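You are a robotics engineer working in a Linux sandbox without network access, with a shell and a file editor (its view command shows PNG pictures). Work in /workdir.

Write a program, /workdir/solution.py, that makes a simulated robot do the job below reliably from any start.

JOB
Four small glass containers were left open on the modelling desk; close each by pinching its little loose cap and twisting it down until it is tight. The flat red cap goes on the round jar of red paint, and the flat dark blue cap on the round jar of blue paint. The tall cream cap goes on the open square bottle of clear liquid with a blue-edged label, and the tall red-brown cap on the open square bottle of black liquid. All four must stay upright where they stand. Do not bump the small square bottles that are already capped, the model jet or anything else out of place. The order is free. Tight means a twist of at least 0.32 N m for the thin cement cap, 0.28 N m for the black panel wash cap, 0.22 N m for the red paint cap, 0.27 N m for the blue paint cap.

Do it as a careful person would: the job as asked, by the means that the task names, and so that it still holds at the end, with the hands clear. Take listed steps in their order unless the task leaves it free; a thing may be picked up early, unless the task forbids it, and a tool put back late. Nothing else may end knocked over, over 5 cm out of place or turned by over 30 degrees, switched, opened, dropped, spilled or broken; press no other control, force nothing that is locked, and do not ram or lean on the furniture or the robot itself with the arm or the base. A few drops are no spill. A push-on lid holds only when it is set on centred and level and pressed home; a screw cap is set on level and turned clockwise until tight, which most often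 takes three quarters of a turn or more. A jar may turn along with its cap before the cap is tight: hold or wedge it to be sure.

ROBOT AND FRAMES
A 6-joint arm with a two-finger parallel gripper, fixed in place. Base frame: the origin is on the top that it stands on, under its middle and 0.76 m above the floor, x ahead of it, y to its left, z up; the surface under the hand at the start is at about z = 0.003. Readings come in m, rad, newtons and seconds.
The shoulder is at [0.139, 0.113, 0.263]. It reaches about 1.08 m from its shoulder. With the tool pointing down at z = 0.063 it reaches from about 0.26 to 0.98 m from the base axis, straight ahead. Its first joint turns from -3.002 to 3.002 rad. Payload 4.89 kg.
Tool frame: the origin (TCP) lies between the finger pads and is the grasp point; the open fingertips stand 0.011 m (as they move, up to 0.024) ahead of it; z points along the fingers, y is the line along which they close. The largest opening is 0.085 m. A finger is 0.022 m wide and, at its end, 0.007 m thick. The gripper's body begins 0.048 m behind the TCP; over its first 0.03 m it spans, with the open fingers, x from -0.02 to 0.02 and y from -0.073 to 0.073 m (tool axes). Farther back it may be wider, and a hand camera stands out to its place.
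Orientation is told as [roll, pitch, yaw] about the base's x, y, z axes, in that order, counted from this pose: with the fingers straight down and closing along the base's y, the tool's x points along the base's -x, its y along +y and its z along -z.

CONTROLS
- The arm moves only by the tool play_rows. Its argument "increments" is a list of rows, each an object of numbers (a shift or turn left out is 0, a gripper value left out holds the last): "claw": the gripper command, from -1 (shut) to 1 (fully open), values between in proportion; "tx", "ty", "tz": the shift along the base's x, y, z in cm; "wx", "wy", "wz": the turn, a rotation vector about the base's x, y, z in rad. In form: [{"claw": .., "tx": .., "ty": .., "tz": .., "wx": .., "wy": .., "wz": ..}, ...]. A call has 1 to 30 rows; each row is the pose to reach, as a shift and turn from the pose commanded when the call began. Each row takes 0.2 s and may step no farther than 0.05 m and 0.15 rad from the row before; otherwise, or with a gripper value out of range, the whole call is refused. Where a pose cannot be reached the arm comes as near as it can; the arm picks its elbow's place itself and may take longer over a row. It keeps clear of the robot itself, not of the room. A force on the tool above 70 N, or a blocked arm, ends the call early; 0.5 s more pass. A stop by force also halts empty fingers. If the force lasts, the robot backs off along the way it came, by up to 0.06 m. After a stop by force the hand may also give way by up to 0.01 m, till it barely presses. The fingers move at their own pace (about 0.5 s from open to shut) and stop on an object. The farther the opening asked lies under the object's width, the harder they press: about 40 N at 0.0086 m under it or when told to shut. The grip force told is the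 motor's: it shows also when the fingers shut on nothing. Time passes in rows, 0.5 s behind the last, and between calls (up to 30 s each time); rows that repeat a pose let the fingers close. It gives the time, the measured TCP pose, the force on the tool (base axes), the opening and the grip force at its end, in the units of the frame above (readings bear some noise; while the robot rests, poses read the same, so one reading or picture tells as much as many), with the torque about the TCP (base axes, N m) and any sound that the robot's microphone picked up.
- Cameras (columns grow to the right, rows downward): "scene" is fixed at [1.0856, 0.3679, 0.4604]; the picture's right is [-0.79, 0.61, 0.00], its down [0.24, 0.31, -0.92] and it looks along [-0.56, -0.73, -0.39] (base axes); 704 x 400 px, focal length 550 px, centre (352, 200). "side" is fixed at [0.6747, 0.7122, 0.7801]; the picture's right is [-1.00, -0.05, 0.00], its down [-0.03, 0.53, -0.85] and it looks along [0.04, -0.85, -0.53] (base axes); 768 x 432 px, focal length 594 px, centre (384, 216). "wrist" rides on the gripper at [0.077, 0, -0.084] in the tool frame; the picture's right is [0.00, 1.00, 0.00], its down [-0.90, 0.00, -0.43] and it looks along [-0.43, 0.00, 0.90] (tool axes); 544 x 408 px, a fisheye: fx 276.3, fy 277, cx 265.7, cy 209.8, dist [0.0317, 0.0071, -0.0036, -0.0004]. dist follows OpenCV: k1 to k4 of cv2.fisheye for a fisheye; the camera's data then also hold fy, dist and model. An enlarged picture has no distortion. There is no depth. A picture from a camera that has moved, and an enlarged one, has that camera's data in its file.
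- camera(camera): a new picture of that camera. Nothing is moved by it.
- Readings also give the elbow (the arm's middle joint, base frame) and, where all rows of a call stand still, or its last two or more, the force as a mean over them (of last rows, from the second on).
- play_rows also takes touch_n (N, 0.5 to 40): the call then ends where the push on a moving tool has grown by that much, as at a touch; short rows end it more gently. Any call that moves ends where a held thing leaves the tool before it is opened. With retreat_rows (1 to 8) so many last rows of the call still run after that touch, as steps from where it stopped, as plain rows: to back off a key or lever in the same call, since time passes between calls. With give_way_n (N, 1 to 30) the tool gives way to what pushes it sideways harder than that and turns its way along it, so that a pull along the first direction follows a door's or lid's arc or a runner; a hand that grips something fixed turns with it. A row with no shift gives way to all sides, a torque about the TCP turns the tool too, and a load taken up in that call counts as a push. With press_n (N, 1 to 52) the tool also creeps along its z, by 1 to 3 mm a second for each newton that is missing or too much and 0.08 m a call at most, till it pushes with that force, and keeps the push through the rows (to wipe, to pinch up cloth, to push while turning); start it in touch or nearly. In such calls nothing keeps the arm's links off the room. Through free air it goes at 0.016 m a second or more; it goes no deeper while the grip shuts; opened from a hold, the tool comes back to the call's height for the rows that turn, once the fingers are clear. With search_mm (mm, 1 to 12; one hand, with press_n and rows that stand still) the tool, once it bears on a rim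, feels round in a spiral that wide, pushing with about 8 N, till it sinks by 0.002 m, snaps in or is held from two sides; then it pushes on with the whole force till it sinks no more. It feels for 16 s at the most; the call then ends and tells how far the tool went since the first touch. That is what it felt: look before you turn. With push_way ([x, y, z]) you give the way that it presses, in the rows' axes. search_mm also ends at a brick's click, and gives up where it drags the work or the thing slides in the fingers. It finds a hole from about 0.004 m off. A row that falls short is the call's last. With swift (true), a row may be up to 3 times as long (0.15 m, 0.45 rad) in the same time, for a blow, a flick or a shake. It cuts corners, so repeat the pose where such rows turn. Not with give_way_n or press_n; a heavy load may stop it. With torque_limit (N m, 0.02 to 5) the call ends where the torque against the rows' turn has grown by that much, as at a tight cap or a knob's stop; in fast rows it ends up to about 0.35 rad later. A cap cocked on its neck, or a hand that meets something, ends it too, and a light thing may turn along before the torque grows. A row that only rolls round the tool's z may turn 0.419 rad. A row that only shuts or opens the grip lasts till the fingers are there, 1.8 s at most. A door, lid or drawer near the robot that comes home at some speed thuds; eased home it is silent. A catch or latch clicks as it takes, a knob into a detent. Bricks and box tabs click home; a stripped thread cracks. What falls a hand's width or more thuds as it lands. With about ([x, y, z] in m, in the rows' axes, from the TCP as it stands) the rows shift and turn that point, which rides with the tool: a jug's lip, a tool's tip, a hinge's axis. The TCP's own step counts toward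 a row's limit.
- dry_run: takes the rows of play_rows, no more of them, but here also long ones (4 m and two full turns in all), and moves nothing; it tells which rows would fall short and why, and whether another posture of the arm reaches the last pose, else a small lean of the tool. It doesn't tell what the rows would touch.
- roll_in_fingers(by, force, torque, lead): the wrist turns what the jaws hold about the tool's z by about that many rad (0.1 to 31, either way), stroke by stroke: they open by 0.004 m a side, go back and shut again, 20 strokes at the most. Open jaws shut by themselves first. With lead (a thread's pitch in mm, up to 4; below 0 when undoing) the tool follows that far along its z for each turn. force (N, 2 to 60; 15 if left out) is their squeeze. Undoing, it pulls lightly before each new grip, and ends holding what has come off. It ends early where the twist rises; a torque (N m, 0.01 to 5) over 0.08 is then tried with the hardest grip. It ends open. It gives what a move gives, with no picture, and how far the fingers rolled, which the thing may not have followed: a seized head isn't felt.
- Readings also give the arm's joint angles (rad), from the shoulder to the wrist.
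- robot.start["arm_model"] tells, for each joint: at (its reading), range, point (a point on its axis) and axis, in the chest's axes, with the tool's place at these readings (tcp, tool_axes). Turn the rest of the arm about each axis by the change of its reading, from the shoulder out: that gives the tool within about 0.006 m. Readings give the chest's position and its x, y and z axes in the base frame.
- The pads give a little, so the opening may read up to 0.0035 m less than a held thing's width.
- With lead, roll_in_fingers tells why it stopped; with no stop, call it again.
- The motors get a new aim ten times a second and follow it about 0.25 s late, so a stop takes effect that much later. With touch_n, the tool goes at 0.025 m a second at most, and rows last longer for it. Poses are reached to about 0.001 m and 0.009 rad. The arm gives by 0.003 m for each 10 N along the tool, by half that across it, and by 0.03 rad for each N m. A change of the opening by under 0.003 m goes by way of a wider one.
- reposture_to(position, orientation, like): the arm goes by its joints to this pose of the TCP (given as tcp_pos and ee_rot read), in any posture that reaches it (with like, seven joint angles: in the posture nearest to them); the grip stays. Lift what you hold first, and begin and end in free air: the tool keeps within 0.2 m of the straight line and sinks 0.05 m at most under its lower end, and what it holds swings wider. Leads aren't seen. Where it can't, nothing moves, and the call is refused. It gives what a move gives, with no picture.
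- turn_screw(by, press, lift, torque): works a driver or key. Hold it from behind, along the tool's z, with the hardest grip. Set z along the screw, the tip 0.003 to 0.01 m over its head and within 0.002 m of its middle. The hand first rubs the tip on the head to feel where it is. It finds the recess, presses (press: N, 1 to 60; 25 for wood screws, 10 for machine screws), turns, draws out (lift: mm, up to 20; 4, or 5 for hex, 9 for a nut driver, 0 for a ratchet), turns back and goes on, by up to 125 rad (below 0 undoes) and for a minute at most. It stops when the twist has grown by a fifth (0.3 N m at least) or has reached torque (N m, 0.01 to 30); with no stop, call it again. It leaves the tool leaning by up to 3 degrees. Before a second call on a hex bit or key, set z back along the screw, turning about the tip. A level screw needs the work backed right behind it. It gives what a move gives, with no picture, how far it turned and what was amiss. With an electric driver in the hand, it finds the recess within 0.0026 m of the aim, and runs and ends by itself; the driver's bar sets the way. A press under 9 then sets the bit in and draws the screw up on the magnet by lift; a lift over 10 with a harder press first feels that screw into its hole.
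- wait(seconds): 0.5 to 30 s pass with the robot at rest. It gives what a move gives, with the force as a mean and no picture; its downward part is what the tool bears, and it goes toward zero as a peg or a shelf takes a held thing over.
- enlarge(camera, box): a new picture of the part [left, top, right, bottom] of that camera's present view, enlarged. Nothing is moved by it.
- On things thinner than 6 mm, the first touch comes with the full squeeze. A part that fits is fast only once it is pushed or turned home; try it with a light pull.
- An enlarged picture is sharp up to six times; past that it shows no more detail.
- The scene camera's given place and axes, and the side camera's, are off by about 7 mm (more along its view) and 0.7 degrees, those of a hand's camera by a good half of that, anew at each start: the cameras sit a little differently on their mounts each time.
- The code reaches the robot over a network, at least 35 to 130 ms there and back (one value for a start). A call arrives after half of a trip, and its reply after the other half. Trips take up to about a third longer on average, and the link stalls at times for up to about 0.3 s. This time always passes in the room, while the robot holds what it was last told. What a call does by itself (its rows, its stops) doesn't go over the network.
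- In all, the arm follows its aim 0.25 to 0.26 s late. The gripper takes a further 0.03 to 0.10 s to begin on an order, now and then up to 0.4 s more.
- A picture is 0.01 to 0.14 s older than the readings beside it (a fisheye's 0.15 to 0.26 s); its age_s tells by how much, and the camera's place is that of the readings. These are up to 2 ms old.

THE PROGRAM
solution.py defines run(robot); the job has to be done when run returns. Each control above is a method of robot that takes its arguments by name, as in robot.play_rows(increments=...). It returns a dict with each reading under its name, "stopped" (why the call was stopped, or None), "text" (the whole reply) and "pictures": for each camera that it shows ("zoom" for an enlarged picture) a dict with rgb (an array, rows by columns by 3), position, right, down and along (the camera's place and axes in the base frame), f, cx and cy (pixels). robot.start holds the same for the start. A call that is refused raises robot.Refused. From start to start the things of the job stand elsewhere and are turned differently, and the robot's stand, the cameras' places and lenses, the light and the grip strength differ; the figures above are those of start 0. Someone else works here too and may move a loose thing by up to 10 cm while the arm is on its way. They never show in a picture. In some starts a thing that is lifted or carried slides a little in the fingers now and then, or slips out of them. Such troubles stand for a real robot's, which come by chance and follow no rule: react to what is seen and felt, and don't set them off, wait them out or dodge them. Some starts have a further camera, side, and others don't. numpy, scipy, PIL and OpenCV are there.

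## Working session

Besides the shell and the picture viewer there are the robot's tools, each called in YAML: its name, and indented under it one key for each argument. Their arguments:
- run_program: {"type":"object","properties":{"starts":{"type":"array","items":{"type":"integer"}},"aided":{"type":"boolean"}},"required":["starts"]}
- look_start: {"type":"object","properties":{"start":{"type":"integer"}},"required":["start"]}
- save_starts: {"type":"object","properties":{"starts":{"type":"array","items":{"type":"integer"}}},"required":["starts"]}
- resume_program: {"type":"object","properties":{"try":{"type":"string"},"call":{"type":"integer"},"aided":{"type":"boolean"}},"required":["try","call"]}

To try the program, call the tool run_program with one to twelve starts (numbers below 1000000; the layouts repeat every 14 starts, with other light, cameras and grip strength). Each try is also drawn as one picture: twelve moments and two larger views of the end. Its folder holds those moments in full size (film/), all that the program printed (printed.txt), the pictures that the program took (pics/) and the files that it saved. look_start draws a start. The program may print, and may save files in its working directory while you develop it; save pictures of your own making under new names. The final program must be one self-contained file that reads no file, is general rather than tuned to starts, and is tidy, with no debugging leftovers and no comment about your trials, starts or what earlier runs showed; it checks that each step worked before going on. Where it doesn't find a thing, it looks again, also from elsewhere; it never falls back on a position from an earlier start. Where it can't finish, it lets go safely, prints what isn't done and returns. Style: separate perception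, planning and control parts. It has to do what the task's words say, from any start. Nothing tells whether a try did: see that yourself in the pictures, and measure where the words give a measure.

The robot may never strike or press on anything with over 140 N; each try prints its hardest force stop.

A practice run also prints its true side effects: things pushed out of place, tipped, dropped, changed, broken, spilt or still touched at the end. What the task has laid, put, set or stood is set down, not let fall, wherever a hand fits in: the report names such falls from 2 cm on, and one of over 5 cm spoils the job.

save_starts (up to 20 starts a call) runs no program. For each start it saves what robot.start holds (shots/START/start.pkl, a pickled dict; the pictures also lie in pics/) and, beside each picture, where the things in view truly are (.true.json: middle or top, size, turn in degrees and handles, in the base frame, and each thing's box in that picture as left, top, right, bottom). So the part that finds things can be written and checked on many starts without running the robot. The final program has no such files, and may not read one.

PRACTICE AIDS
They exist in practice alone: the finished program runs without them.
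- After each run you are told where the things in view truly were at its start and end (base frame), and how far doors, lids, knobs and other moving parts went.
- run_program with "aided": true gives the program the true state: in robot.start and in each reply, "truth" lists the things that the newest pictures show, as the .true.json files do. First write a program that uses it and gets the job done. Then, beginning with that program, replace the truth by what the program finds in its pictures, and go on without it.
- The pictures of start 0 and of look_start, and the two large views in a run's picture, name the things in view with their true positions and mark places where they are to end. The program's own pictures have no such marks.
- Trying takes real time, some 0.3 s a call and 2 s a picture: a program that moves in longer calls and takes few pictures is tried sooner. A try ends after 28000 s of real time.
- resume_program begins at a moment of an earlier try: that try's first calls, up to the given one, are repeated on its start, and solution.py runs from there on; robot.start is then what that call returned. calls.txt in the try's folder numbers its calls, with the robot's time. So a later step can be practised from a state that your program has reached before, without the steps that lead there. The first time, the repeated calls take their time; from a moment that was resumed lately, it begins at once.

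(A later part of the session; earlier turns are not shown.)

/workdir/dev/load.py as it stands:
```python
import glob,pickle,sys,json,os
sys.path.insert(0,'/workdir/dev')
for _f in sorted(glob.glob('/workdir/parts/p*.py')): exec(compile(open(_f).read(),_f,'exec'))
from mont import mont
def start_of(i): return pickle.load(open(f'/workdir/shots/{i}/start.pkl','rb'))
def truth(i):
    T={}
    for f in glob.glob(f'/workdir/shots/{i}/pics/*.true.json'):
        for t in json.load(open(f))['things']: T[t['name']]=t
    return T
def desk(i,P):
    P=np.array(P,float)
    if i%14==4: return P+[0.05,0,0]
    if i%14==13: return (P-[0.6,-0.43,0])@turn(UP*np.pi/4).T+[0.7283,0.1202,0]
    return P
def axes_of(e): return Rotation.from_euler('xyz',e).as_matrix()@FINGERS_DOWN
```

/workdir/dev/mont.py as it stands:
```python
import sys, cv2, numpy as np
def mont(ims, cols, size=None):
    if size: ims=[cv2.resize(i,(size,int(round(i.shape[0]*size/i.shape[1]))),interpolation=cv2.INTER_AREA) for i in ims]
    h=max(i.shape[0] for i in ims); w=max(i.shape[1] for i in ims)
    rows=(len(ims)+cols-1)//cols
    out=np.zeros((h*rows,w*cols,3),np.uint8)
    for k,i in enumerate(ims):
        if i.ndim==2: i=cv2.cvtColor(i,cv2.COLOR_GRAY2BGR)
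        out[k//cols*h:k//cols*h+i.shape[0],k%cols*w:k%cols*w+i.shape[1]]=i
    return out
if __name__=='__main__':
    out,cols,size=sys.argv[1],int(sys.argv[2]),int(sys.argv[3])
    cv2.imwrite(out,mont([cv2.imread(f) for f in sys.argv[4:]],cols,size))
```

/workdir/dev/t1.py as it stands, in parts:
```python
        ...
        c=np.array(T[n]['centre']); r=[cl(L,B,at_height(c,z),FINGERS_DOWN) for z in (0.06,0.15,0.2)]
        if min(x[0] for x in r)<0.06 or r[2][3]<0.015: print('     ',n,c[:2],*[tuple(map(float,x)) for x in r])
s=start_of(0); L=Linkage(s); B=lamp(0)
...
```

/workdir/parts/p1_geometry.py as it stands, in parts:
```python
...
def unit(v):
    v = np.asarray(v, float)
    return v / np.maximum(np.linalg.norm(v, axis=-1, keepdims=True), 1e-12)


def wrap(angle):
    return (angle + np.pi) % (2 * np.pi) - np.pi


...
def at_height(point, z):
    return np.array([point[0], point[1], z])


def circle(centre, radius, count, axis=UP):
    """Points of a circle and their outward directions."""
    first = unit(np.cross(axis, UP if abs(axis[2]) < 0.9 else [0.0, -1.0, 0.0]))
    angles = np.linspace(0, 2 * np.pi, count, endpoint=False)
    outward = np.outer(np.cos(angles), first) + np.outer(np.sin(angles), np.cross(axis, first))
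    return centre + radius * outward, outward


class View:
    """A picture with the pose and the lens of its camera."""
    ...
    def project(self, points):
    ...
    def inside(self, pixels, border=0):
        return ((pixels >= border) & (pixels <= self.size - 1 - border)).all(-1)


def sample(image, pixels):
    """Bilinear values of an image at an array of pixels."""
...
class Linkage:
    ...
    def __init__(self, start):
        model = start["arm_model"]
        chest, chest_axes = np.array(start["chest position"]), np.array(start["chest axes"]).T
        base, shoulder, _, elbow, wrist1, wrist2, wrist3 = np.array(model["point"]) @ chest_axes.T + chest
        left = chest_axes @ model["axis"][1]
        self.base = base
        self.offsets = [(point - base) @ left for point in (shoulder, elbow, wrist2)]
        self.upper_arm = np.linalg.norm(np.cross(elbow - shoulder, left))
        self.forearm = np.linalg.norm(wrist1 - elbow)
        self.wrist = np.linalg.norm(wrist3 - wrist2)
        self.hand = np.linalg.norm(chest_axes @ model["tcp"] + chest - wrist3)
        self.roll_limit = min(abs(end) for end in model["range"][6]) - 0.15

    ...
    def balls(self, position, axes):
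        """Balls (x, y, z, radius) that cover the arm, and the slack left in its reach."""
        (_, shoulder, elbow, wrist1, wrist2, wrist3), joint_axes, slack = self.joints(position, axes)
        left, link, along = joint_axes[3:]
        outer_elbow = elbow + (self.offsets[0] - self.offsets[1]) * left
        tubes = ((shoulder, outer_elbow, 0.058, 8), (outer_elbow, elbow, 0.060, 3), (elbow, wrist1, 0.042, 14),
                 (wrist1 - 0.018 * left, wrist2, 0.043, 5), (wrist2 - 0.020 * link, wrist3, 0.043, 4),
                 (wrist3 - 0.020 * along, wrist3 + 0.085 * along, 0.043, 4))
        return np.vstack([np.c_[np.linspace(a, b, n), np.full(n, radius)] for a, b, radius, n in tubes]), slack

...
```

```bash
cd /workdir; python3 - <<'EOF'
s=open('parts/p1_geometry.py').read()
s=s.replace("""        self.base = base
""","""        link = chest_axes @ model["axis"][5]
        wrist3 = wrist2 + link * ((wrist3 - wrist2) @ link)
        self.base = base
""")
open('parts/p1_geometry.py','w').write(s)
s=open('dev/t1.py').read()
s=s.replace("if min(x[0] for x in r)<0.06 or r[2][3]<0.015: print('     ',n,c[:2],*[tuple(map(float,x)) for x in r])","if min(x[0] for x in r)<0.035: print('     ',n,c[:2],*[tuple(map(float,x[:2])) for x in r])")
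open('dev/t1.py','w').write(s)
EOF
python3 dev/t1.py
```

```text
0 elbow err 0.0021 roll -0.0 start 0.122 37 0.038 0.317 -0.266
      blue paint jar [ 0.89 -0.33] (0.001, 10.0) (0.029, 10.0) (0.032, 10.0)
      black panel wash [ 0.828 -0.458] (-0.007, 10.0) (0.022, 10.0) (0.025, 10.0)
1 elbow err 0.0012 roll 0.0 start 0.043 21 0.11 0.272 -0.497
      red paint jar [ 0.66  -0.354] (0.028, 20.0) (0.079, 21.0) (0.113, 22.0)
      blue paint jar [ 0.834 -0.456] (-0.014, 10.0) (0.013, 10.0) (0.012, 10.0)
2 elbow err 0.0015 roll 0.001 start 0.245 25 0.285 0.284 -0.049
      blue paint jar [ 0.89 -0.33] (0.001, 10.0) (0.029, 10.0) (0.032, 10.0)
      thin cement [ 0.831 -0.459] (-0.012, 10.0) (0.016, 10.0) (0.016, 10.0)
3 elbow err 0.0024 roll 0.001 start 0.038 37 0.008 0.26 -0.39
      thin cement [ 0.828 -0.405] (0.027, 14.0) (0.054, 10.0) (0.06, 10.0)
4 elbow err 0.0039 roll 0.001 start 0.219 25 0.226 0.328 -0.052
      red paint jar [ 0.767 -0.444] (0.018, 10.0) (0.049, 10.0) (0.062, 10.0)
      blue paint jar [ 0.838 -0.427] (-0.014, 10.0) (0.005, 10.0) (0.009, 10.0)
      thin cement [ 0.818 -0.352] (0.026, 17.0) (0.072, 10.0) (0.084, 10.0)
      black panel wash [ 0.677 -0.354] (0.021, 30.0) (0.065, 30.0) (0.092, 18.0)
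5 elbow err 0.0038 roll -0.001 start 0.01 37 -0.005 0.277 -0.442
      blue paint jar [ 0.89 -0.33] (0.001, 10.0) (0.029, 10.0) (0.032, 10.0)
      thin cement [ 0.83  -0.393] (0.031, 14.0) (0.06, 10.0) (0.066, 10.0)
      black panel wash [ 0.523 -0.403] (0.001, 18.0) (0.027, 30.0) (0.05, 20.0)
6 elbow err 0.0018 roll 0.001 start 0.236 17 0.405 0.187 -0.024
      red paint jar [ 0.668 -0.357] (0.031, 20.0) (0.081, 21.0) (0.116, 21.0)
      blue paint jar [ 0.883 -0.356] (-0.007, 10.0) (0.02, 10.0) (0.021, 10.0)
      thin cement [ 0.826 -0.404] (0.029, 14.0) (0.056, 10.0) (0.062, 10.0)
7 elbow err 0.0021 roll -0.001 start 0.075 25 -0.001 0.331 -0.359
      red paint jar [ 0.533 -0.39 ] (-0.008, 30.0) (0.026, 30.0) (0.056, 20.0)
      blue paint jar [ 0.89 -0.33] (0.001, 10.0) (0.029, 10.0) (0.032, 10.0)
      thin cement [ 0.638 -0.358] (0.026, 20.0) (0.076, 22.0) (0.109, 18.0)
8 elbow err 0.0006 roll -0.001 start 0.197 25 0.216 0.217 -0.058
      blue paint jar [ 0.89 -0.33] (0.001, 10.0) (0.029, 10.0) (0.032, 10.0)
      black panel wash [ 0.767 -0.473] (0.027, 10.0) (0.047, 10.0) (0.056, 10.0)
9 elbow err 0.0023 roll 0.0 start 0.135 25 0.075 0.331 -0.248
      thin cement [ 0.817 -0.407] (0.033, 14.0) (0.059, 10.0) (0.067, 10.0)
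      black panel wash [ 0.622 -0.363] (0.023, 30.0) (0.066, 30.0) (0.102, 18.0)
10 elbow err 0.0018 roll 0.0 start 0.159 25 0.172 0.283 -0.095
      blue paint jar [ 0.874 -0.366] (-0.0, 10.0) (0.028, 10.0) (0.032, 10.0)
      thin cement [ 0.78  -0.475] (0.022, 10.0) (0.04, 10.0) (0.047, 10.0)
11 elbow err 0.0029 roll 0.0 start 0.14 25 0.096 0.18 -0.116
      red paint jar [ 0.615 -0.368] (0.019, 30.0) (0.062, 30.0) (0.099, 18.0)
      blue paint jar [ 0.89 -0.33] (0.001, 10.0) (0.029, 10.0) (0.032, 10.0)
12 elbow err 0.0013 roll 0.0 start 0.221 25 0.245 0.296 -0.074
      blue paint jar [ 0.89 -0.33] (0.001, 10.0) (0.029, 10.0) (0.032, 10.0)
      thin cement [ 0.628 -0.357] (0.025, 20.0) (0.069, 30.0) (0.104, 27.0)
13 elbow err 0.0019 roll 0.003 start 0.178 37 0.143 0.2 -0.117
      red paint jar [0.658 0.091] (0.005, 30.0) (0.029, 30.0) (0.051, 20.0)
      blue paint jar [0.863 0.396] (-0.007, 10.0) (0.02, 10.0) (0.022, 10.0)
cream 0.011 10 0.316 0.094 -0.586
cream 0.031 10 0.295 0.09 -0.586
cream 0.056 10 0.282 0.073 -0.586
0.1
-0.45 [-30, 1, 28, 50, 66, 75, 56, 35, -25, -58]
-0.35 [-45, -38, -17, 16, 45, 57, 66, 68, 54, -21]
-0.25 [-46, -37, -39, -24, 9, 39, 65, 81, 83, 53]
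-0.15 [-24, -37, -36, -30, 2, 45, 79, 101, 109, 89]
-0.05 [11, -12, -25, 4, 36, 78, 111, 129, 134, 115]
0.05 [48, 31, 30, 49, 87, 120, 143, 157, 161, 138]
0.2
-0.45 [6, 36, 62, 83, 97, 102, 81, 51, -47, -44]
-0.35 [-5, 28, 61, 89, 110, 120, 125, 109, 77, -40]
-0.25 [-39, -20, -7, 40, 84, 110, 128, 136, 126, 76]
-0.15 [-20, -4, 28, 62, 81, 110, 140, 154, 154, 117]
-0.05 [5, 45, 75, 83, 103, 134, 165, 177, 176, 143]
0.05 [81, 97, 97, 112, 139, 173, 191, 200, 197, 162]
0.25
-0.45 [32, 61, 84, 103, 114, 116, 89, 52, -22, -20]
-0.35 [13, 38, 69, 93, 129, 146, 147, 117, 79, -15]
-0.25 [-28, -26, -4, 42, 91, 141, 162, 163, 132, 75]
-0.15 [-22, -4, 31, 72, 115, 151, 173, 182, 172, 123]
-0.05 [24, 62, 89, 127, 145, 171, 196, 203, 195, 150]
0.05 [94, 115, 141, 154, 176, 204, 218, 223, 214, 168]
```

```bash
cd /workdir
python3 - <<'EOF'
s=open('parts/p1_geometry.py').read()
s=s.replace("(outer_elbow, elbow, 0.060, 3)","(outer_elbow, elbow + 0.02 * left, 0.056, 3)").replace("(elbow, wrist1, 0.042, 14)","(elbow, wrist1, 0.040, 16)")
open('parts/p1_geometry.py','w').write(s)
EOF
cat > parts/p2_room.py <<'EOF'
# ======================================================================================
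# Perception of the room: the desk lamp and the work mat
# ======================================================================================

# The shape of the lamp, about the spot under its shade.
LAMP_RODS = (((-0.198, -0.340, 0.000), (-0.229, -0.220, 0.500), 0.012),
             ((-0.229, -0.220, 0.500), (-0.047, 0.028, 0.303), 0.010))
SHADE_AXIS = np.array([(0.0, 0.052, 0.300), (0.0, -0.050, 0.260)])
SHADE_PROFILE = ((0.0, 0.024), (0.2, 0.028), (0.35, 0.046), (0.5, 0.060), (0.7, 0.074), (0.85, 0.081), (1.0, 0.086))


def lamp_surface(per_ring, rod_rings):
    """Points on the lamp and their outward directions, in its own frame."""
    parts = []
    for a, b, radius in LAMP_RODS:
        for centre in np.linspace(a, b, rod_rings):
            parts.append(circle(centre, radius, max(per_ring // 2, 6), unit(np.subtract(b, a))))
    back, rim = SHADE_AXIS
    axis = unit(rim - back)
    shares, radii = np.array(SHADE_PROFILE).T
    slopes = np.gradient(radii, shares * np.linalg.norm(rim - back))
    rings = list(zip(shares, radii, slopes)) + [(0.0, radii[0], 2.0), (1.0, radii[-1], -0.6), (1.0, radii[-1], -2.5)]
    for share, radius, slope in rings:
        points, outward = circle(back + share * (rim - back), radius, per_ring, axis)
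        parts.append((points, unit(outward - slope * axis)))
    return np.vstack([p for p, _ in parts]), np.vstack([n for _, n in parts])


def placed(points, places, shift=1.0):
    """The points at each of the places (x, y, yaw)."""
    x, y, yaw = np.atleast_2d(places).T[:, :, None]
    c, s = np.cos(yaw), np.sin(yaw)
    return np.stack(np.broadcast_arrays(c * points[:, 0] - s * points[:, 1] + shift * x,
                                        s * points[:, 0] + c * points[:, 1] + shift * y, points[:, 2]), -1)


def darkness(view):
    value = view.rgb.max(2).astype(np.float32)
    level = np.log(value + 6) - np.log(np.percentile(value, 90))
    return cv2.GaussianBlur(np.clip((-1.1 - level) / 0.7, 0, 1).astype(np.float32), (0, 0), 0.8)


def lamp_scores(views, darks, places, surface, reach):
    """How well the lamp's outline, put at each of the places, parts dark from light."""
    scores = np.zeros(len(places))
    for first in range(0, len(places), 500):
        batch = places[first:first + 500]
        points, outward = placed(surface[0], batch), placed(surface[1], batch, 0.0)
        for view, dark in zip(views, darks):
            grazing = np.exp(-((unit(points - view.position) * outward).sum(-1) / 0.3) ** 2)
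            inner, outer = view.project(points - min(reach, 0.009) * outward), view.project(points + reach * outward)
            seen = view.inside(inner) & view.inside(outer)
            within = sample(dark, inner)
            value = grazing * (within - sample(dark, outer)) + 0.15 * (within - 0.7)
            scores[first:first + 500] += (seen * value).sum(1)
    return scores / len(surface[0])


def find_lamp(views):
    """The place (x, y, yaw) of the black desk lamp in the fixed views, and the strength of the match."""
    darks = [darkness(view) for view in views]
    spots = np.array(list(itertools.product(np.arange(-0.1, 1.1, 0.015), np.arange(-0.9, 0.9, 0.015),
                                            [SHADE_AXIS[:, 2].mean()])))
    possible = np.zeros(len(spots), bool)
    for view, dark in zip(views, darks):
        pixels = view.project(spots)
        possible |= view.inside(pixels) & (sample(cv2.erode(dark, np.ones((15, 15))), pixels) > 0.5)
    places = np.array([(x, y, yaw) for x, y, _ in spots[possible] for yaw in np.arange(0, 2 * np.pi, np.pi / 18)])
    if not len(places):
        return None, 0.0
    steps = np.array(list(itertools.product((-1, 0, 1), repeat=3))) * [1, 1, 3]
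    for detail, reach, step, kept in (((10, 8), 0.022, 0.008, 60), ((16, 14), 0.014, 0.005, 20),
                                      ((24, 20), 0.008, 0.003, 6), ((24, 20), 0.006, 0.0015, 2),
                                      ((24, 20), 0.006, 0.0, 1)):
        scores = lamp_scores(views, darks, places, lamp_surface(*detail), reach)
        best = np.argsort(-scores)[:kept]
        places = (places[best, None] + step * steps).reshape(-1, 3)
    return places[0], scores.max()


def mat_mask(view):
    hue, saturation, value = cv2.cvtColor(cv2.GaussianBlur(view.rgb, (0, 0), 1), cv2.COLOR_RGB2HSV).transpose(2, 0, 1)
    return (hue > 98) & (hue < 122) & (saturation > 150) & (value > 50)


def find_mat(views, desk_level):
    """The middle of the blue work mat and the direction of its long side."""
    cell = 0.01
    grid = np.stack(np.meshgrid(np.arange(-0.3, 1.3, cell), np.arange(-1.0, 1.0, cell), [desk_level], indexing="ij"), -1)[:, :, 0]
    blue = np.zeros(grid.shape[:2], bool)
    for view in views:
        pixels = view.project(grid)
        blue |= view.inside(pixels) & (sample(mat_mask(view).astype(np.float32), pixels) > 0.5)
    labels, count = ndimage.label(ndimage.binary_closing(blue, iterations=2))
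    if not count:
        return None
    sizes = np.bincount(labels.ravel())[1:]
    if sizes.max() * cell ** 2 < 0.012:
        return None
    largest = grid[labels == sizes.argmax() + 1].mean(0)
    parts = [k + 1 for k, size in enumerate(sizes)
             if size > 0.15 * sizes.max() and np.linalg.norm(grid[labels == k + 1].mean(0) - largest) < 0.35]
    middle, sides, degrees = cv2.minAreaRect(grid[np.isin(labels, parts)][:, :2].astype(np.float32))
    return at_height(middle, desk_level), np.radians(degrees + (90 if sides[1] > sides[0] else 0))


EOF
cat > dev/t2.py <<'EOF'
exec(open('/workdir/dev/load.py').read())
import time
for i in (map(int,sys.argv[1:]) if len(sys.argv)>1 else range(14)):
    s=start_of(i); t=desk(i,[0.395,-0.19,0]); out=[]
    for cams in (['scene'],['scene','side']):
        t0=time.time(); V=[View(s['pictures'][c]) for c in cams]
        p,sc=find_lamp(V); m=find_mat(V,0.003); y0=np.pi/4*(i%14==13)
        out.append('lamp %s %.1f sc %.3f (%.1fs) mat %s %.0f'%(((p[:2]-t[:2])*1000).round(),np.degrees(wrap(p[2]-y0)),sc,time.time()-t0,((m[0]-desk(i,[0.679,-0.148,0]))[:2]*1000).round(),np.degrees(wrap(2*(m[1]-y0))/2)))
    print(i,*out,sep=' | ')
EOF
python3 dev/t2.py
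```

```text
0 | lamp [22. 15.] -2.0 sc 0.100 (0.7s) mat [11.  8.] 0 | lamp [-12.  -5.] 1.1 sc 0.182 (2.1s) mat [ 1. -2.] 0
1 | lamp [21. 15.] -1.7 sc 0.149 (1.6s) mat [21. 18.] 0 | lamp [4. 2.] -1.5 sc 0.178 (2.9s) mat [11.  8.] 0
2 | lamp [-27. -21.] 0.5 sc 0.074 (0.7s) mat [-9. -7.] 0 | lamp [392. 520.] 161.0 sc 0.119 (1.9s) mat [ 1. -2.] 0
3 | lamp [48. 28.] -47.0 sc 0.072 (1.5s) mat [-4. 18.] 0 | lamp [ 2. 10.] -0.3 sc 0.117 (3.4s) mat [ 1. 13.] 0
4 | lamp [-20. -25.] -1.4 sc 0.087 (1.1s) mat [-9. -7.] 0 | lamp [-6. -4.] -1.4 sc 0.116 (2.7s) mat [-4. -7.] 0
5 | lamp [-20.   3.] -2.5 sc 0.084 (0.6s) mat [-4.  3.] 0 | lamp [-22.   2.] -2.5 sc 0.132 (1.3s) mat [-9.  3.] 0
6 | lamp [30. 27.] -1.4 sc 0.102 (0.5s) mat [-114.   18.] -90 | lamp [27. 27.] -1.1 sc 0.072 (1.3s) mat [ 5. 11.] -3
7 | lamp [12. 25.] -1.4 sc 0.164 (1.2s) mat [-4.  8.] 0 | lamp [-7.  7.] -0.5 sc 0.230 (3.1s) mat [-4.  8.] 0
8 | lamp [ 6. 31.] 2.0 sc 0.106 (1.0s) mat [ 6. 18.] 0 | lamp [5. 7.] -0.5 sc 0.196 (2.1s) mat [ 6. 13.] 0
9 | lamp [ -87. -115.] 0.3 sc 0.113 (1.3s) mat [ -4. -22.] 0 | lamp [-38. -46.] 1.1 sc 0.126 (2.9s) mat [ -4. -12.] 0
10 | lamp [12. 10.] -1.1 sc 0.131 (0.8s) mat [6. 8.] 0 | lamp [22. 16.] -1.5 sc 0.147 (1.6s) mat [6. 8.] 0
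11 | lamp [ -4. -10.] -1.4 sc 0.089 (1.0s) mat [1. 3.] 0 | lamp [ -7. -10.] -0.5 sc 0.175 (2.2s) mat [ 1. -2.] 0
12 | lamp [13. 12.] -2.8 sc 0.106 (0.7s) mat [6. 6.] -2 | lamp [-6. -6.] -0.6 sc 0.138 (1.7s) mat [ 1. -2.] 0
13 | lamp [   4. -112.] 2.0 sc 0.104 (0.7s) mat [0. 5.] 0 | lamp [7. 4.] -2.0 sc 0.119 (1.5s) mat [0. 5.] 0
```

```bash
cd /workdir && ls -la . parts dev runs && cat parts/p0_head.py parts/p1_geometry.py parts/p2_room.py
```

```text
.:
total 48
drwxr-xr-x  9 agent agent 4096 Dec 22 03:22 .
drwxr-xr-x 22 root  root  4096 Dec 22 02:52 ..
drwxr-xr-x  2 agent agent 4096 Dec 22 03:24 dev
drwxr-xr-x  2 agent agent 4096 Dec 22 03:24 parts
drwxr-xr-x  2 agent agent 4096 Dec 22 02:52 pics
drwxr-xr-x  8 agent agent 4096 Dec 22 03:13 runs
drwxr-xr-x 16 agent agent 4096 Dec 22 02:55 shots
-rw-r--r--  1 agent agent 4634 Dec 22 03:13 solution.py
drwxr-xr-x  3 agent agent 4096 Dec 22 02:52 start0
drwxr-xr-x  2 agent agent 4096 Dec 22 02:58 tmp

dev:
total 64
drwxr-xr-x 2 agent agent 4096 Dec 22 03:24 .
drwxr-xr-x 9 agent agent 4096 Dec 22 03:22 ..
-rw-r--r-- 1 agent agent 1522 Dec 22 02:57 e1.py
-rw-r--r-- 1 agent agent 1863 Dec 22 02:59 e2.py
-rw-r--r-- 1 agent agent  728 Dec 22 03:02 e3.py
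-rw-r--r-- 1 agent agent  991 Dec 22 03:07 e4.py
-rw-r--r-- 1 agent agent  946 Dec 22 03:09 e5.py
-rw-r--r-- 1 agent agent 1427 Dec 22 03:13 e6.py
-rw-r--r-- 1 agent agent 1764 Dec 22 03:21 handcheck.py
-rw-r--r-- 1 agent agent 3199 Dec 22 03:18 lampfit.py
-rw-r--r-- 1 agent agent 3207 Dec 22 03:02 lib0.py
-rw-r--r-- 1 agent agent  667 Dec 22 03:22 load.py
-rw-r--r-- 1 agent agent  671 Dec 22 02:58 mont.py
-rw-r--r-- 1 agent agent  282 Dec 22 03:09 show.sh
-rw-r--r-- 1 agent agent 1711 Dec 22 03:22 t1.py
-rw-r--r-- 1 agent agent  605 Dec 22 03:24 t2.py

parts:
total 32
drwxr-xr-x 2 agent agent  4096 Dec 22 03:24 .
drwxr-xr-x 9 agent agent  4096 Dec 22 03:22 ..
-rw-r--r-- 1 agent agent   324 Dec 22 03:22 p0_head.py
-rw-r--r-- 1 agent agent 10181 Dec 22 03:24 p1_geometry.py
-rw-r--r-- 1 agent agent  5607 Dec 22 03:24 p2_room.py

runs:
total 32
drwxr-xr-x 8 agent agent 4096 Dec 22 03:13 .
drwxr-xr-x 9 agent agent 4096 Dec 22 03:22 ..
drwxr-xr-x 4 agent agent 4096 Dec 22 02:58 002_start2
drwxr-xr-x 4 agent agent 4096 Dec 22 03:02 003_start2
drwxr-xr-x 4 agent agent 4096 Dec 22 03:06 004_start2
drwxr-xr-x 4 agent agent 4096 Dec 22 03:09 005_start2
drwxr-xr-x 4 agent agent 4096 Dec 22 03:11 006_start2
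drwxr-xr-x 4 agent agent 4096 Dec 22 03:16 007_start2
"""Puts the four loose caps on their containers and twists them tight."""

import itertools
from dataclasses import dataclass

import cv2
import numpy as np
from scipy import ndimage
from scipy.optimize import least_squares
from scipy.spatial import cKDTree
from scipy.spatial.transform import Rotation

PIXEL_ORIGIN = 0.5

# ======================================================================================
# Geometry: rotations, cameras, and the shapes of the arm and the hand
# ======================================================================================

UP = np.array([0.0, 0.0, 1.0])
FINGERS_DOWN = np.diag([-1.0, 1.0, -1.0])
FULL_OPENING = 0.085


def unit(v):
    v = np.asarray(v, float)
    return v / np.maximum(np.linalg.norm(v, axis=-1, keepdims=True), 1e-12)


def wrap(angle):
    return (angle + np.pi) % (2 * np.pi) - np.pi


def turn(vector):
    return Rotation.from_rotvec(vector).as_matrix()


def turn_between(a, b):
    """The rotation vector that takes the axes a to the axes b."""
    return Rotation.from_matrix(b @ a.T).as_rotvec()


def heading(angle):
    return np.array([np.cos(angle), np.sin(angle), 0.0])


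def tool_axes(yaw, lean=(0.0, 0.0, 0.0)):
    """Fingers down and the camera looking along yaw, then leant by a rotation vector."""
    return turn(lean) @ turn(UP * yaw) @ FINGERS_DOWN


def at_height(point, z):
    return np.array([point[0], point[1], z])


def circle(centre, radius, count, axis=UP):
    """Points of a circle and their outward directions."""
    first = unit(np.cross(axis, UP if abs(axis[2]) < 0.9 else [0.0, -1.0, 0.0]))
    angles = np.linspace(0, 2 * np.pi, count, endpoint=False)
    outward = np.outer(np.cos(angles), first) + np.outer(np.sin(angles), np.cross(axis, first))
    return centre + radius * outward, outward


class View:
    """A picture with the pose and the lens of its camera."""

    def __init__(self, picture, tool=None):
        self.rgb = np.ascontiguousarray(picture["rgb"])
        self.given_position = np.array(picture["position"], float)
        axes = np.array([picture["right"], picture["down"], picture["along"]], float).T
        self.given_axes = Rotation.from_matrix(axes).as_matrix()
        self.position, self.axes = self.given_position, self.given_axes
        self.focal = np.array([picture["f"], picture.get("fy", picture["f"])], float)
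        self.centre = np.array([picture["cx"], picture["cy"]], float) - PIXEL_ORIGIN
        self.dist = np.array(picture["dist"], float) if picture.get("model") == "fisheye" else None
        self.size = np.array(self.rgb.shape[1::-1])
        self.tool = tool

    def remount(self, correction):
        """Applies a shift and a turn, in the camera's own axes, to its given pose."""
        self.position = self.given_position + self.given_axes @ correction[:3]
        self.axes = self.given_axes @ turn(correction[3:6])
        return self

    def _bend(self, angle):
        k, square = self.dist, angle * angle
        return 1 + square * (k[0] + square * (k[1] + square * (k[2] + square * k[3])))

    def project(self, points):
        local = (np.asarray(points) - self.position) @ self.axes
        across, depth = local[..., :2], local[..., 2:]
        if self.dist is None:
            plane = across / np.maximum(depth, 1e-4)
        else:
            radius = np.hypot(across[..., :1], across[..., 1:]) + 1e-9
            angle = np.minimum(np.arctan2(radius, depth), 1.5)
            plane = across / radius * angle * self._bend(angle)
        return plane * self.focal + self.centre

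    def local_rays(self, pixels):
        plane = (np.asarray(pixels, float) - self.centre) / self.focal
        if self.dist is None:
            return unit(np.concatenate([plane, np.ones_like(plane[..., :1])], -1))
        radius = np.hypot(plane[..., :1], plane[..., 1:]) + 1e-9
        angle = radius
        for _ in range(6):
            angle = radius / self._bend(angle)
        return np.concatenate([plane / radius * np.sin(angle), np.cos(angle)], -1)

    def rays(self, pixels):
        return self.local_rays(pixels) @ self.axes.T

    def on_level(self, pixels, z):
        rays = self.rays(pixels)
        return self.position + rays * (z - self.position[2]) / np.minimum(rays[..., 2:], -0.02)

    def inside(self, pixels, border=0):
        return ((pixels >= border) & (pixels <= self.size - 1 - border)).all(-1)


def sample(image, pixels):
    """Bilinear values of an image at an array of pixels."""
    pixels = np.asarray(pixels, np.float32)
    flat = pixels.reshape(-1, 2)
    padded = np.resize(flat, (-(-len(flat) // 256), 256, 2))
    values = cv2.remap(image, padded, None, cv2.INTER_LINEAR, borderMode=cv2.BORDER_REPLICATE)
    return values.reshape((-1,) + image.shape[2:])[:len(flat)].reshape(pixels.shape[:-1] + image.shape[2:])


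def knuckle(opening):
    """Tool y and z of the pivot that carries a finger."""
    swing = opening / 2 - 0.0057
    return 0.0132 + swing, np.sqrt(0.0575 ** 2 - swing ** 2) - 0.0775


def tip_ahead(opening):
    """How far the fingertips stand ahead of the TCP."""
    return knuckle(opening)[1] + 0.0445


def hand_boxes(opening):
    """The hand as boxes (x from, x to, |y| from, |y| to, z of the front) that reach back to the wrist."""
    y, z = knuckle(opening)
    pad = opening / 2
    elbow_y = 0.060 + 0.09 * opening
    links = [(y + 0.024 + share * (elbow_y - y - 0.018), z - 0.001 - 0.040 * max(share - 0.25, 0))
             for share in (0.0, 0.25, 0.5, 0.75, 1.0)]
    return np.array([(-0.011, 0.011, pad, pad + 0.0075, z + 0.0445),
                     (-0.011, 0.011, pad, pad + 0.0140, z + 0.0390),
                     (-0.020, 0.020, pad, y + 0.0080, z + 0.0080),
                     (-0.020, 0.020, 0.0, y + 0.0080, -0.048),
                     (-0.020, 0.020, 0.0, 0.045, -0.060),
                     (-0.038, 0.038, 0.0, 0.038, -0.088),
                     (-0.056, 0.0, 0.0, 0.020, -0.074),
                     (0.060, 0.102, 0.0, 0.018, -0.076)]
                    + [(-0.015, 0.015, pad, outer, front) for outer, front in links])


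def hand_clearance(points, position, axes, opening):
    """The least distance from the hand to any of the points (0 if one lies within it)."""
    if not len(points):
        return np.inf
    x, y, z = ((points - position) @ axes).T[:, :, None]
    boxes = hand_boxes(opening).T
    dx = np.maximum(np.maximum(boxes[0] - x, x - boxes[1]), 0)
    dy = np.maximum(np.maximum(boxes[2] - abs(y), abs(y) - boxes[3]), 0)
    dz = np.maximum(z - boxes[4], 0)
    return float(np.sqrt((dx * dx + dy * dy + dz * dz).min()))


HAND_BALLS = np.array([(0, 0, -0.125, 0.040), (0, 0, -0.090, 0.042), (-0.042, 0, -0.098, 0.030),
                       (0.082, 0, -0.097, 0.024), (0.052, 0, -0.115, 0.016), (0, 0, 0.008, 0.026)]
                      + [(0, side * y, z, radius) for side in (-1, 1) for y, z, radius in
                         ((0.056, -0.080, 0.020), (0.052, -0.045, 0.026), (0.020, -0.030, 0.028),
                          (0.045, -0.005, 0.020))])


class Linkage:
    """Closed-form kinematics of the arm with its elbow up, sized from the arm's own model."""

    def __init__(self, start):
        model = start["arm_model"]
        chest, chest_axes = np.array(start["chest position"]), np.array(start["chest axes"]).T
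        base, shoulder, _, elbow, wrist1, wrist2, wrist3 = np.array(model["point"]) @ chest_axes.T + chest
        left = chest_axes @ model["axis"][1]
        link = chest_axes @ model["axis"][5]
        wrist3 = wrist2 + link * ((wrist3 - wrist2) @ link)
        self.base = base
        self.offsets = [(point - base) @ left for point in (shoulder, elbow, wrist2)]
        self.upper_arm = np.linalg.norm(np.cross(elbow - shoulder, left))
        self.forearm = np.linalg.norm(wrist1 - elbow)
        self.wrist = np.linalg.norm(wrist3 - wrist2)
        self.hand = np.linalg.norm(chest_axes @ model["tcp"] + chest - wrist3)
        self.roll_limit = min(abs(end) for end in model["range"][6]) - 0.15

    def joints(self, position, axes):
        """Points and axes of the six joints, and the slack left in the arm's reach."""
        along = axes[:, 2]
        wrist3 = position - self.hand * along
        out = wrist3 - self.base
        swing = np.arctan2(out[1], out[0]) - np.arcsin(min(self.offsets[2] / np.hypot(*out[:2]), 1.0))
        left = heading(swing + np.pi / 2)
        link = unit(np.cross(along, left))
        wrist2 = wrist3 - self.wrist * link
        wrist1 = wrist2 - (self.offsets[2] - self.offsets[1]) * left
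        root = self.base + self.offsets[1] * left
        span = np.linalg.norm(wrist1 - root)
        ahead = (wrist1 - root) / span
        part = (self.upper_arm ** 2 - self.forearm ** 2 + span ** 2) / (2 * span)
        elbow = root + part * ahead + np.sqrt(max(self.upper_arm ** 2 - part ** 2, 0)) * np.cross(ahead, left)
        points = np.array([self.base, self.base + self.offsets[0] * left, elbow, wrist1, wrist2, wrist3])
        slack = min(self.upper_arm + self.forearm - span, span - 0.15)
        return points, np.array([UP, left, left, left, link, along]), slack

    def roll(self, position, axes):
        """The angle of the last joint."""
        left = self.joints(position, axes)[1][1]
        return np.arctan2(np.cross(left, axes[:, 1]) @ axes[:, 2], left @ axes[:, 1])

    def rolled(self, position, axes, roll):
        """The axes turned about their own z so that the last joint stands at roll."""
        return axes @ turn(UP * (roll - self.roll(position, axes)))

    def balls(self, position, axes):
        """Balls (x, y, z, radius) that cover the arm, and the slack left in its reach."""
        (_, shoulder, elbow, wrist1, wrist2, wrist3), joint_axes, slack = self.joints(position, axes)
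        left, link, along = joint_axes[3:]
        outer_elbow = elbow + (self.offsets[0] - self.offsets[1]) * left
        tubes = ((shoulder, outer_elbow, 0.058, 8), (outer_elbow, elbow + 0.02 * left, 0.056, 3), (elbow, wrist1, 0.040, 16),
                 (wrist1 - 0.018 * left, wrist2, 0.043, 5), (wrist2 - 0.020 * link, wrist3, 0.043, 4),
                 (wrist3 - 0.020 * along, wrist3 + 0.085 * along, 0.043, 4))
        return np.vstack([np.c_[np.linspace(a, b, n), np.full(n, radius)] for a, b, radius, n in tubes]), slack

    def jacobian(self, position, axes):
        points, joint_axes, _ = self.joints(position, axes)
        return np.vstack([np.cross(joint_axes, position - points).T, joint_axes.T])


# ======================================================================================
# Perception of the room: the desk lamp and the work mat
# ======================================================================================

# The shape of the lamp, about the spot under its shade.
LAMP_RODS = (((-0.198, -0.340, 0.000), (-0.229, -0.220, 0.500), 0.012),
             ((-0.229, -0.220, 0.500), (-0.047, 0.028, 0.303), 0.010))
SHADE_AXIS = np.array([(0.0, 0.052, 0.300), (0.0, -0.050, 0.260)])
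SHADE_PROFILE = ((0.0, 0.024), (0.2, 0.028), (0.35, 0.046), (0.5, 0.060), (0.7, 0.074), (0.85, 0.081), (1.0, 0.086))


def lamp_surface(per_ring, rod_rings):
    """Points on the lamp and their outward directions, in its own frame."""
    parts = []
    for a, b, radius in LAMP_RODS:
        for centre in np.linspace(a, b, rod_rings):
            parts.append(circle(centre, radius, max(per_ring // 2, 6), unit(np.subtract(b, a))))
    back, rim = SHADE_AXIS
    axis = unit(rim - back)
    shares, radii = np.array(SHADE_PROFILE).T
    slopes = np.gradient(radii, shares * np.linalg.norm(rim - back))
    rings = list(zip(shares, radii, slopes)) + [(0.0, radii[0], 2.0), (1.0, radii[-1], -0.6), (1.0, radii[-1], -2.5)]
    for share, radius, slope in rings:
        points, outward = circle(back + share * (rim - back), radius, per_ring, axis)
        parts.append((points, unit(outward - slope * axis)))
    return np.vstack([p for p, _ in parts]), np.vstack([n for _, n in parts])


def placed(points, places, shift=1.0):
    """The points at each of the places (x, y, yaw)."""
    x, y, yaw = np.atleast_2d(places).T[:, :, None]
    c, s = np.cos(yaw), np.sin(yaw)
    return np.stack(np.broadcast_arrays(c * points[:, 0] - s * points[:, 1] + shift * x,
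                                        s * points[:, 0] + c * points[:, 1] + shift * y, points[:, 2]), -1)


def darkness(view):
    value = view.rgb.max(2).astype(np.float32)
    level = np.log(value + 6) - np.log(np.percentile(value, 90))
    return cv2.GaussianBlur(np.clip((-1.1 - level) / 0.7, 0, 1).astype(np.float32), (0, 0), 0.8)


def lamp_scores(views, darks, places, surface, reach):
    """How well the lamp's outline, put at each of the places, parts dark from light."""
    scores = np.zeros(len(places))
    for first in range(0, len(places), 500):
        batch = places[first:first + 500]
        points, outward = placed(surface[0], batch), placed(surface[1], batch, 0.0)
        for view, dark in zip(views, darks):
            grazing = np.exp(-((unit(points - view.position) * outward).sum(-1) / 0.3) ** 2)
            inner, outer = view.project(points - min(reach, 0.009) * outward), view.project(points + reach * outward)
            seen = view.inside(inner) & view.inside(outer)
            within = sample(dark, inner)
            value = grazing * (within - sample(dark, outer)) + 0.15 * (within - 0.7)
            scores[first:first + 500] += (seen * value).sum(1)
    return scores / len(surface[0])


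def find_lamp(views):
    """The place (x, y, yaw) of the black desk lamp in the fixed views, and the strength of the match."""
    darks = [darkness(view) for view in views]
    spots = np.array(list(itertools.product(np.arange(-0.1, 1.1, 0.015), np.arange(-0.9, 0.9, 0.015),
                                            [SHADE_AXIS[:, 2].mean()])))
    possible = np.zeros(len(spots), bool)
    for view, dark in zip(views, darks):
        pixels = view.project(spots)
        possible |= view.inside(pixels) & (sample(cv2.erode(dark, np.ones((15, 15))), pixels) > 0.5)
    places = np.array([(x, y, yaw) for x, y, _ in spots[possible] for yaw in np.arange(0, 2 * np.pi, np.pi / 18)])
    if not len(places):
        return None, 0.0
    steps = np.array(list(itertools.product((-1, 0, 1), repeat=3))) * [1, 1, 3]
    for detail, reach, step, kept in (((10, 8), 0.022, 0.008, 60), ((16, 14), 0.014, 0.005, 20),
                                      ((24, 20), 0.008, 0.003, 6), ((24, 20), 0.006, 0.0015, 2),
                                      ((24, 20), 0.006, 0.0, 1)):
        scores = lamp_scores(views, darks, places, lamp_surface(*detail), reach)
        best = np.argsort(-scores)[:kept]
        places = (places[best, None] + step * steps).reshape(-1, 3)
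    return places[0], scores.max()


def mat_mask(view):
    hue, saturation, value = cv2.cvtColor(cv2.GaussianBlur(view.rgb, (0, 0), 1), cv2.COLOR_RGB2HSV).transpose(2, 0, 1)
    return (hue > 98) & (hue < 122) & (saturation > 150) & (value > 50)


def find_mat(views, desk_level):
    """The middle of the blue work mat and the direction of its long side."""
    cell = 0.01
    grid = np.stack(np.meshgrid(np.arange(-0.3, 1.3, cell), np.arange(-1.0, 1.0, cell), [desk_level], indexing="ij"), -1)[:, :, 0]
    blue = np.zeros(grid.shape[:2], bool)
    for view in views:
        pixels = view.project(grid)
        blue |= view.inside(pixels) & (sample(mat_mask(view).astype(np.float32), pixels) > 0.5)
    labels, count = ndimage.label(ndimage.binary_closing(blue, iterations=2))
    if not count:
        return None
    sizes = np.bincount(labels.ravel())[1:]
    if sizes.max() * cell ** 2 < 0.012:
        return None
    largest = grid[labels == sizes.argmax() + 1].mean(0)
    parts = [k + 1 for k, size in enumerate(sizes)
             if size > 0.15 * sizes.max() and np.linalg.norm(grid[labels == k + 1].mean(0) - largest) < 0.35]
    middle, sides, degrees = cv2.minAreaRect(grid[np.isin(labels, parts)][:, :2].astype(np.float32))
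    return at_height(middle, desk_level), np.radians(degrees + (90 if sides[1] > sides[0] else 0))
```

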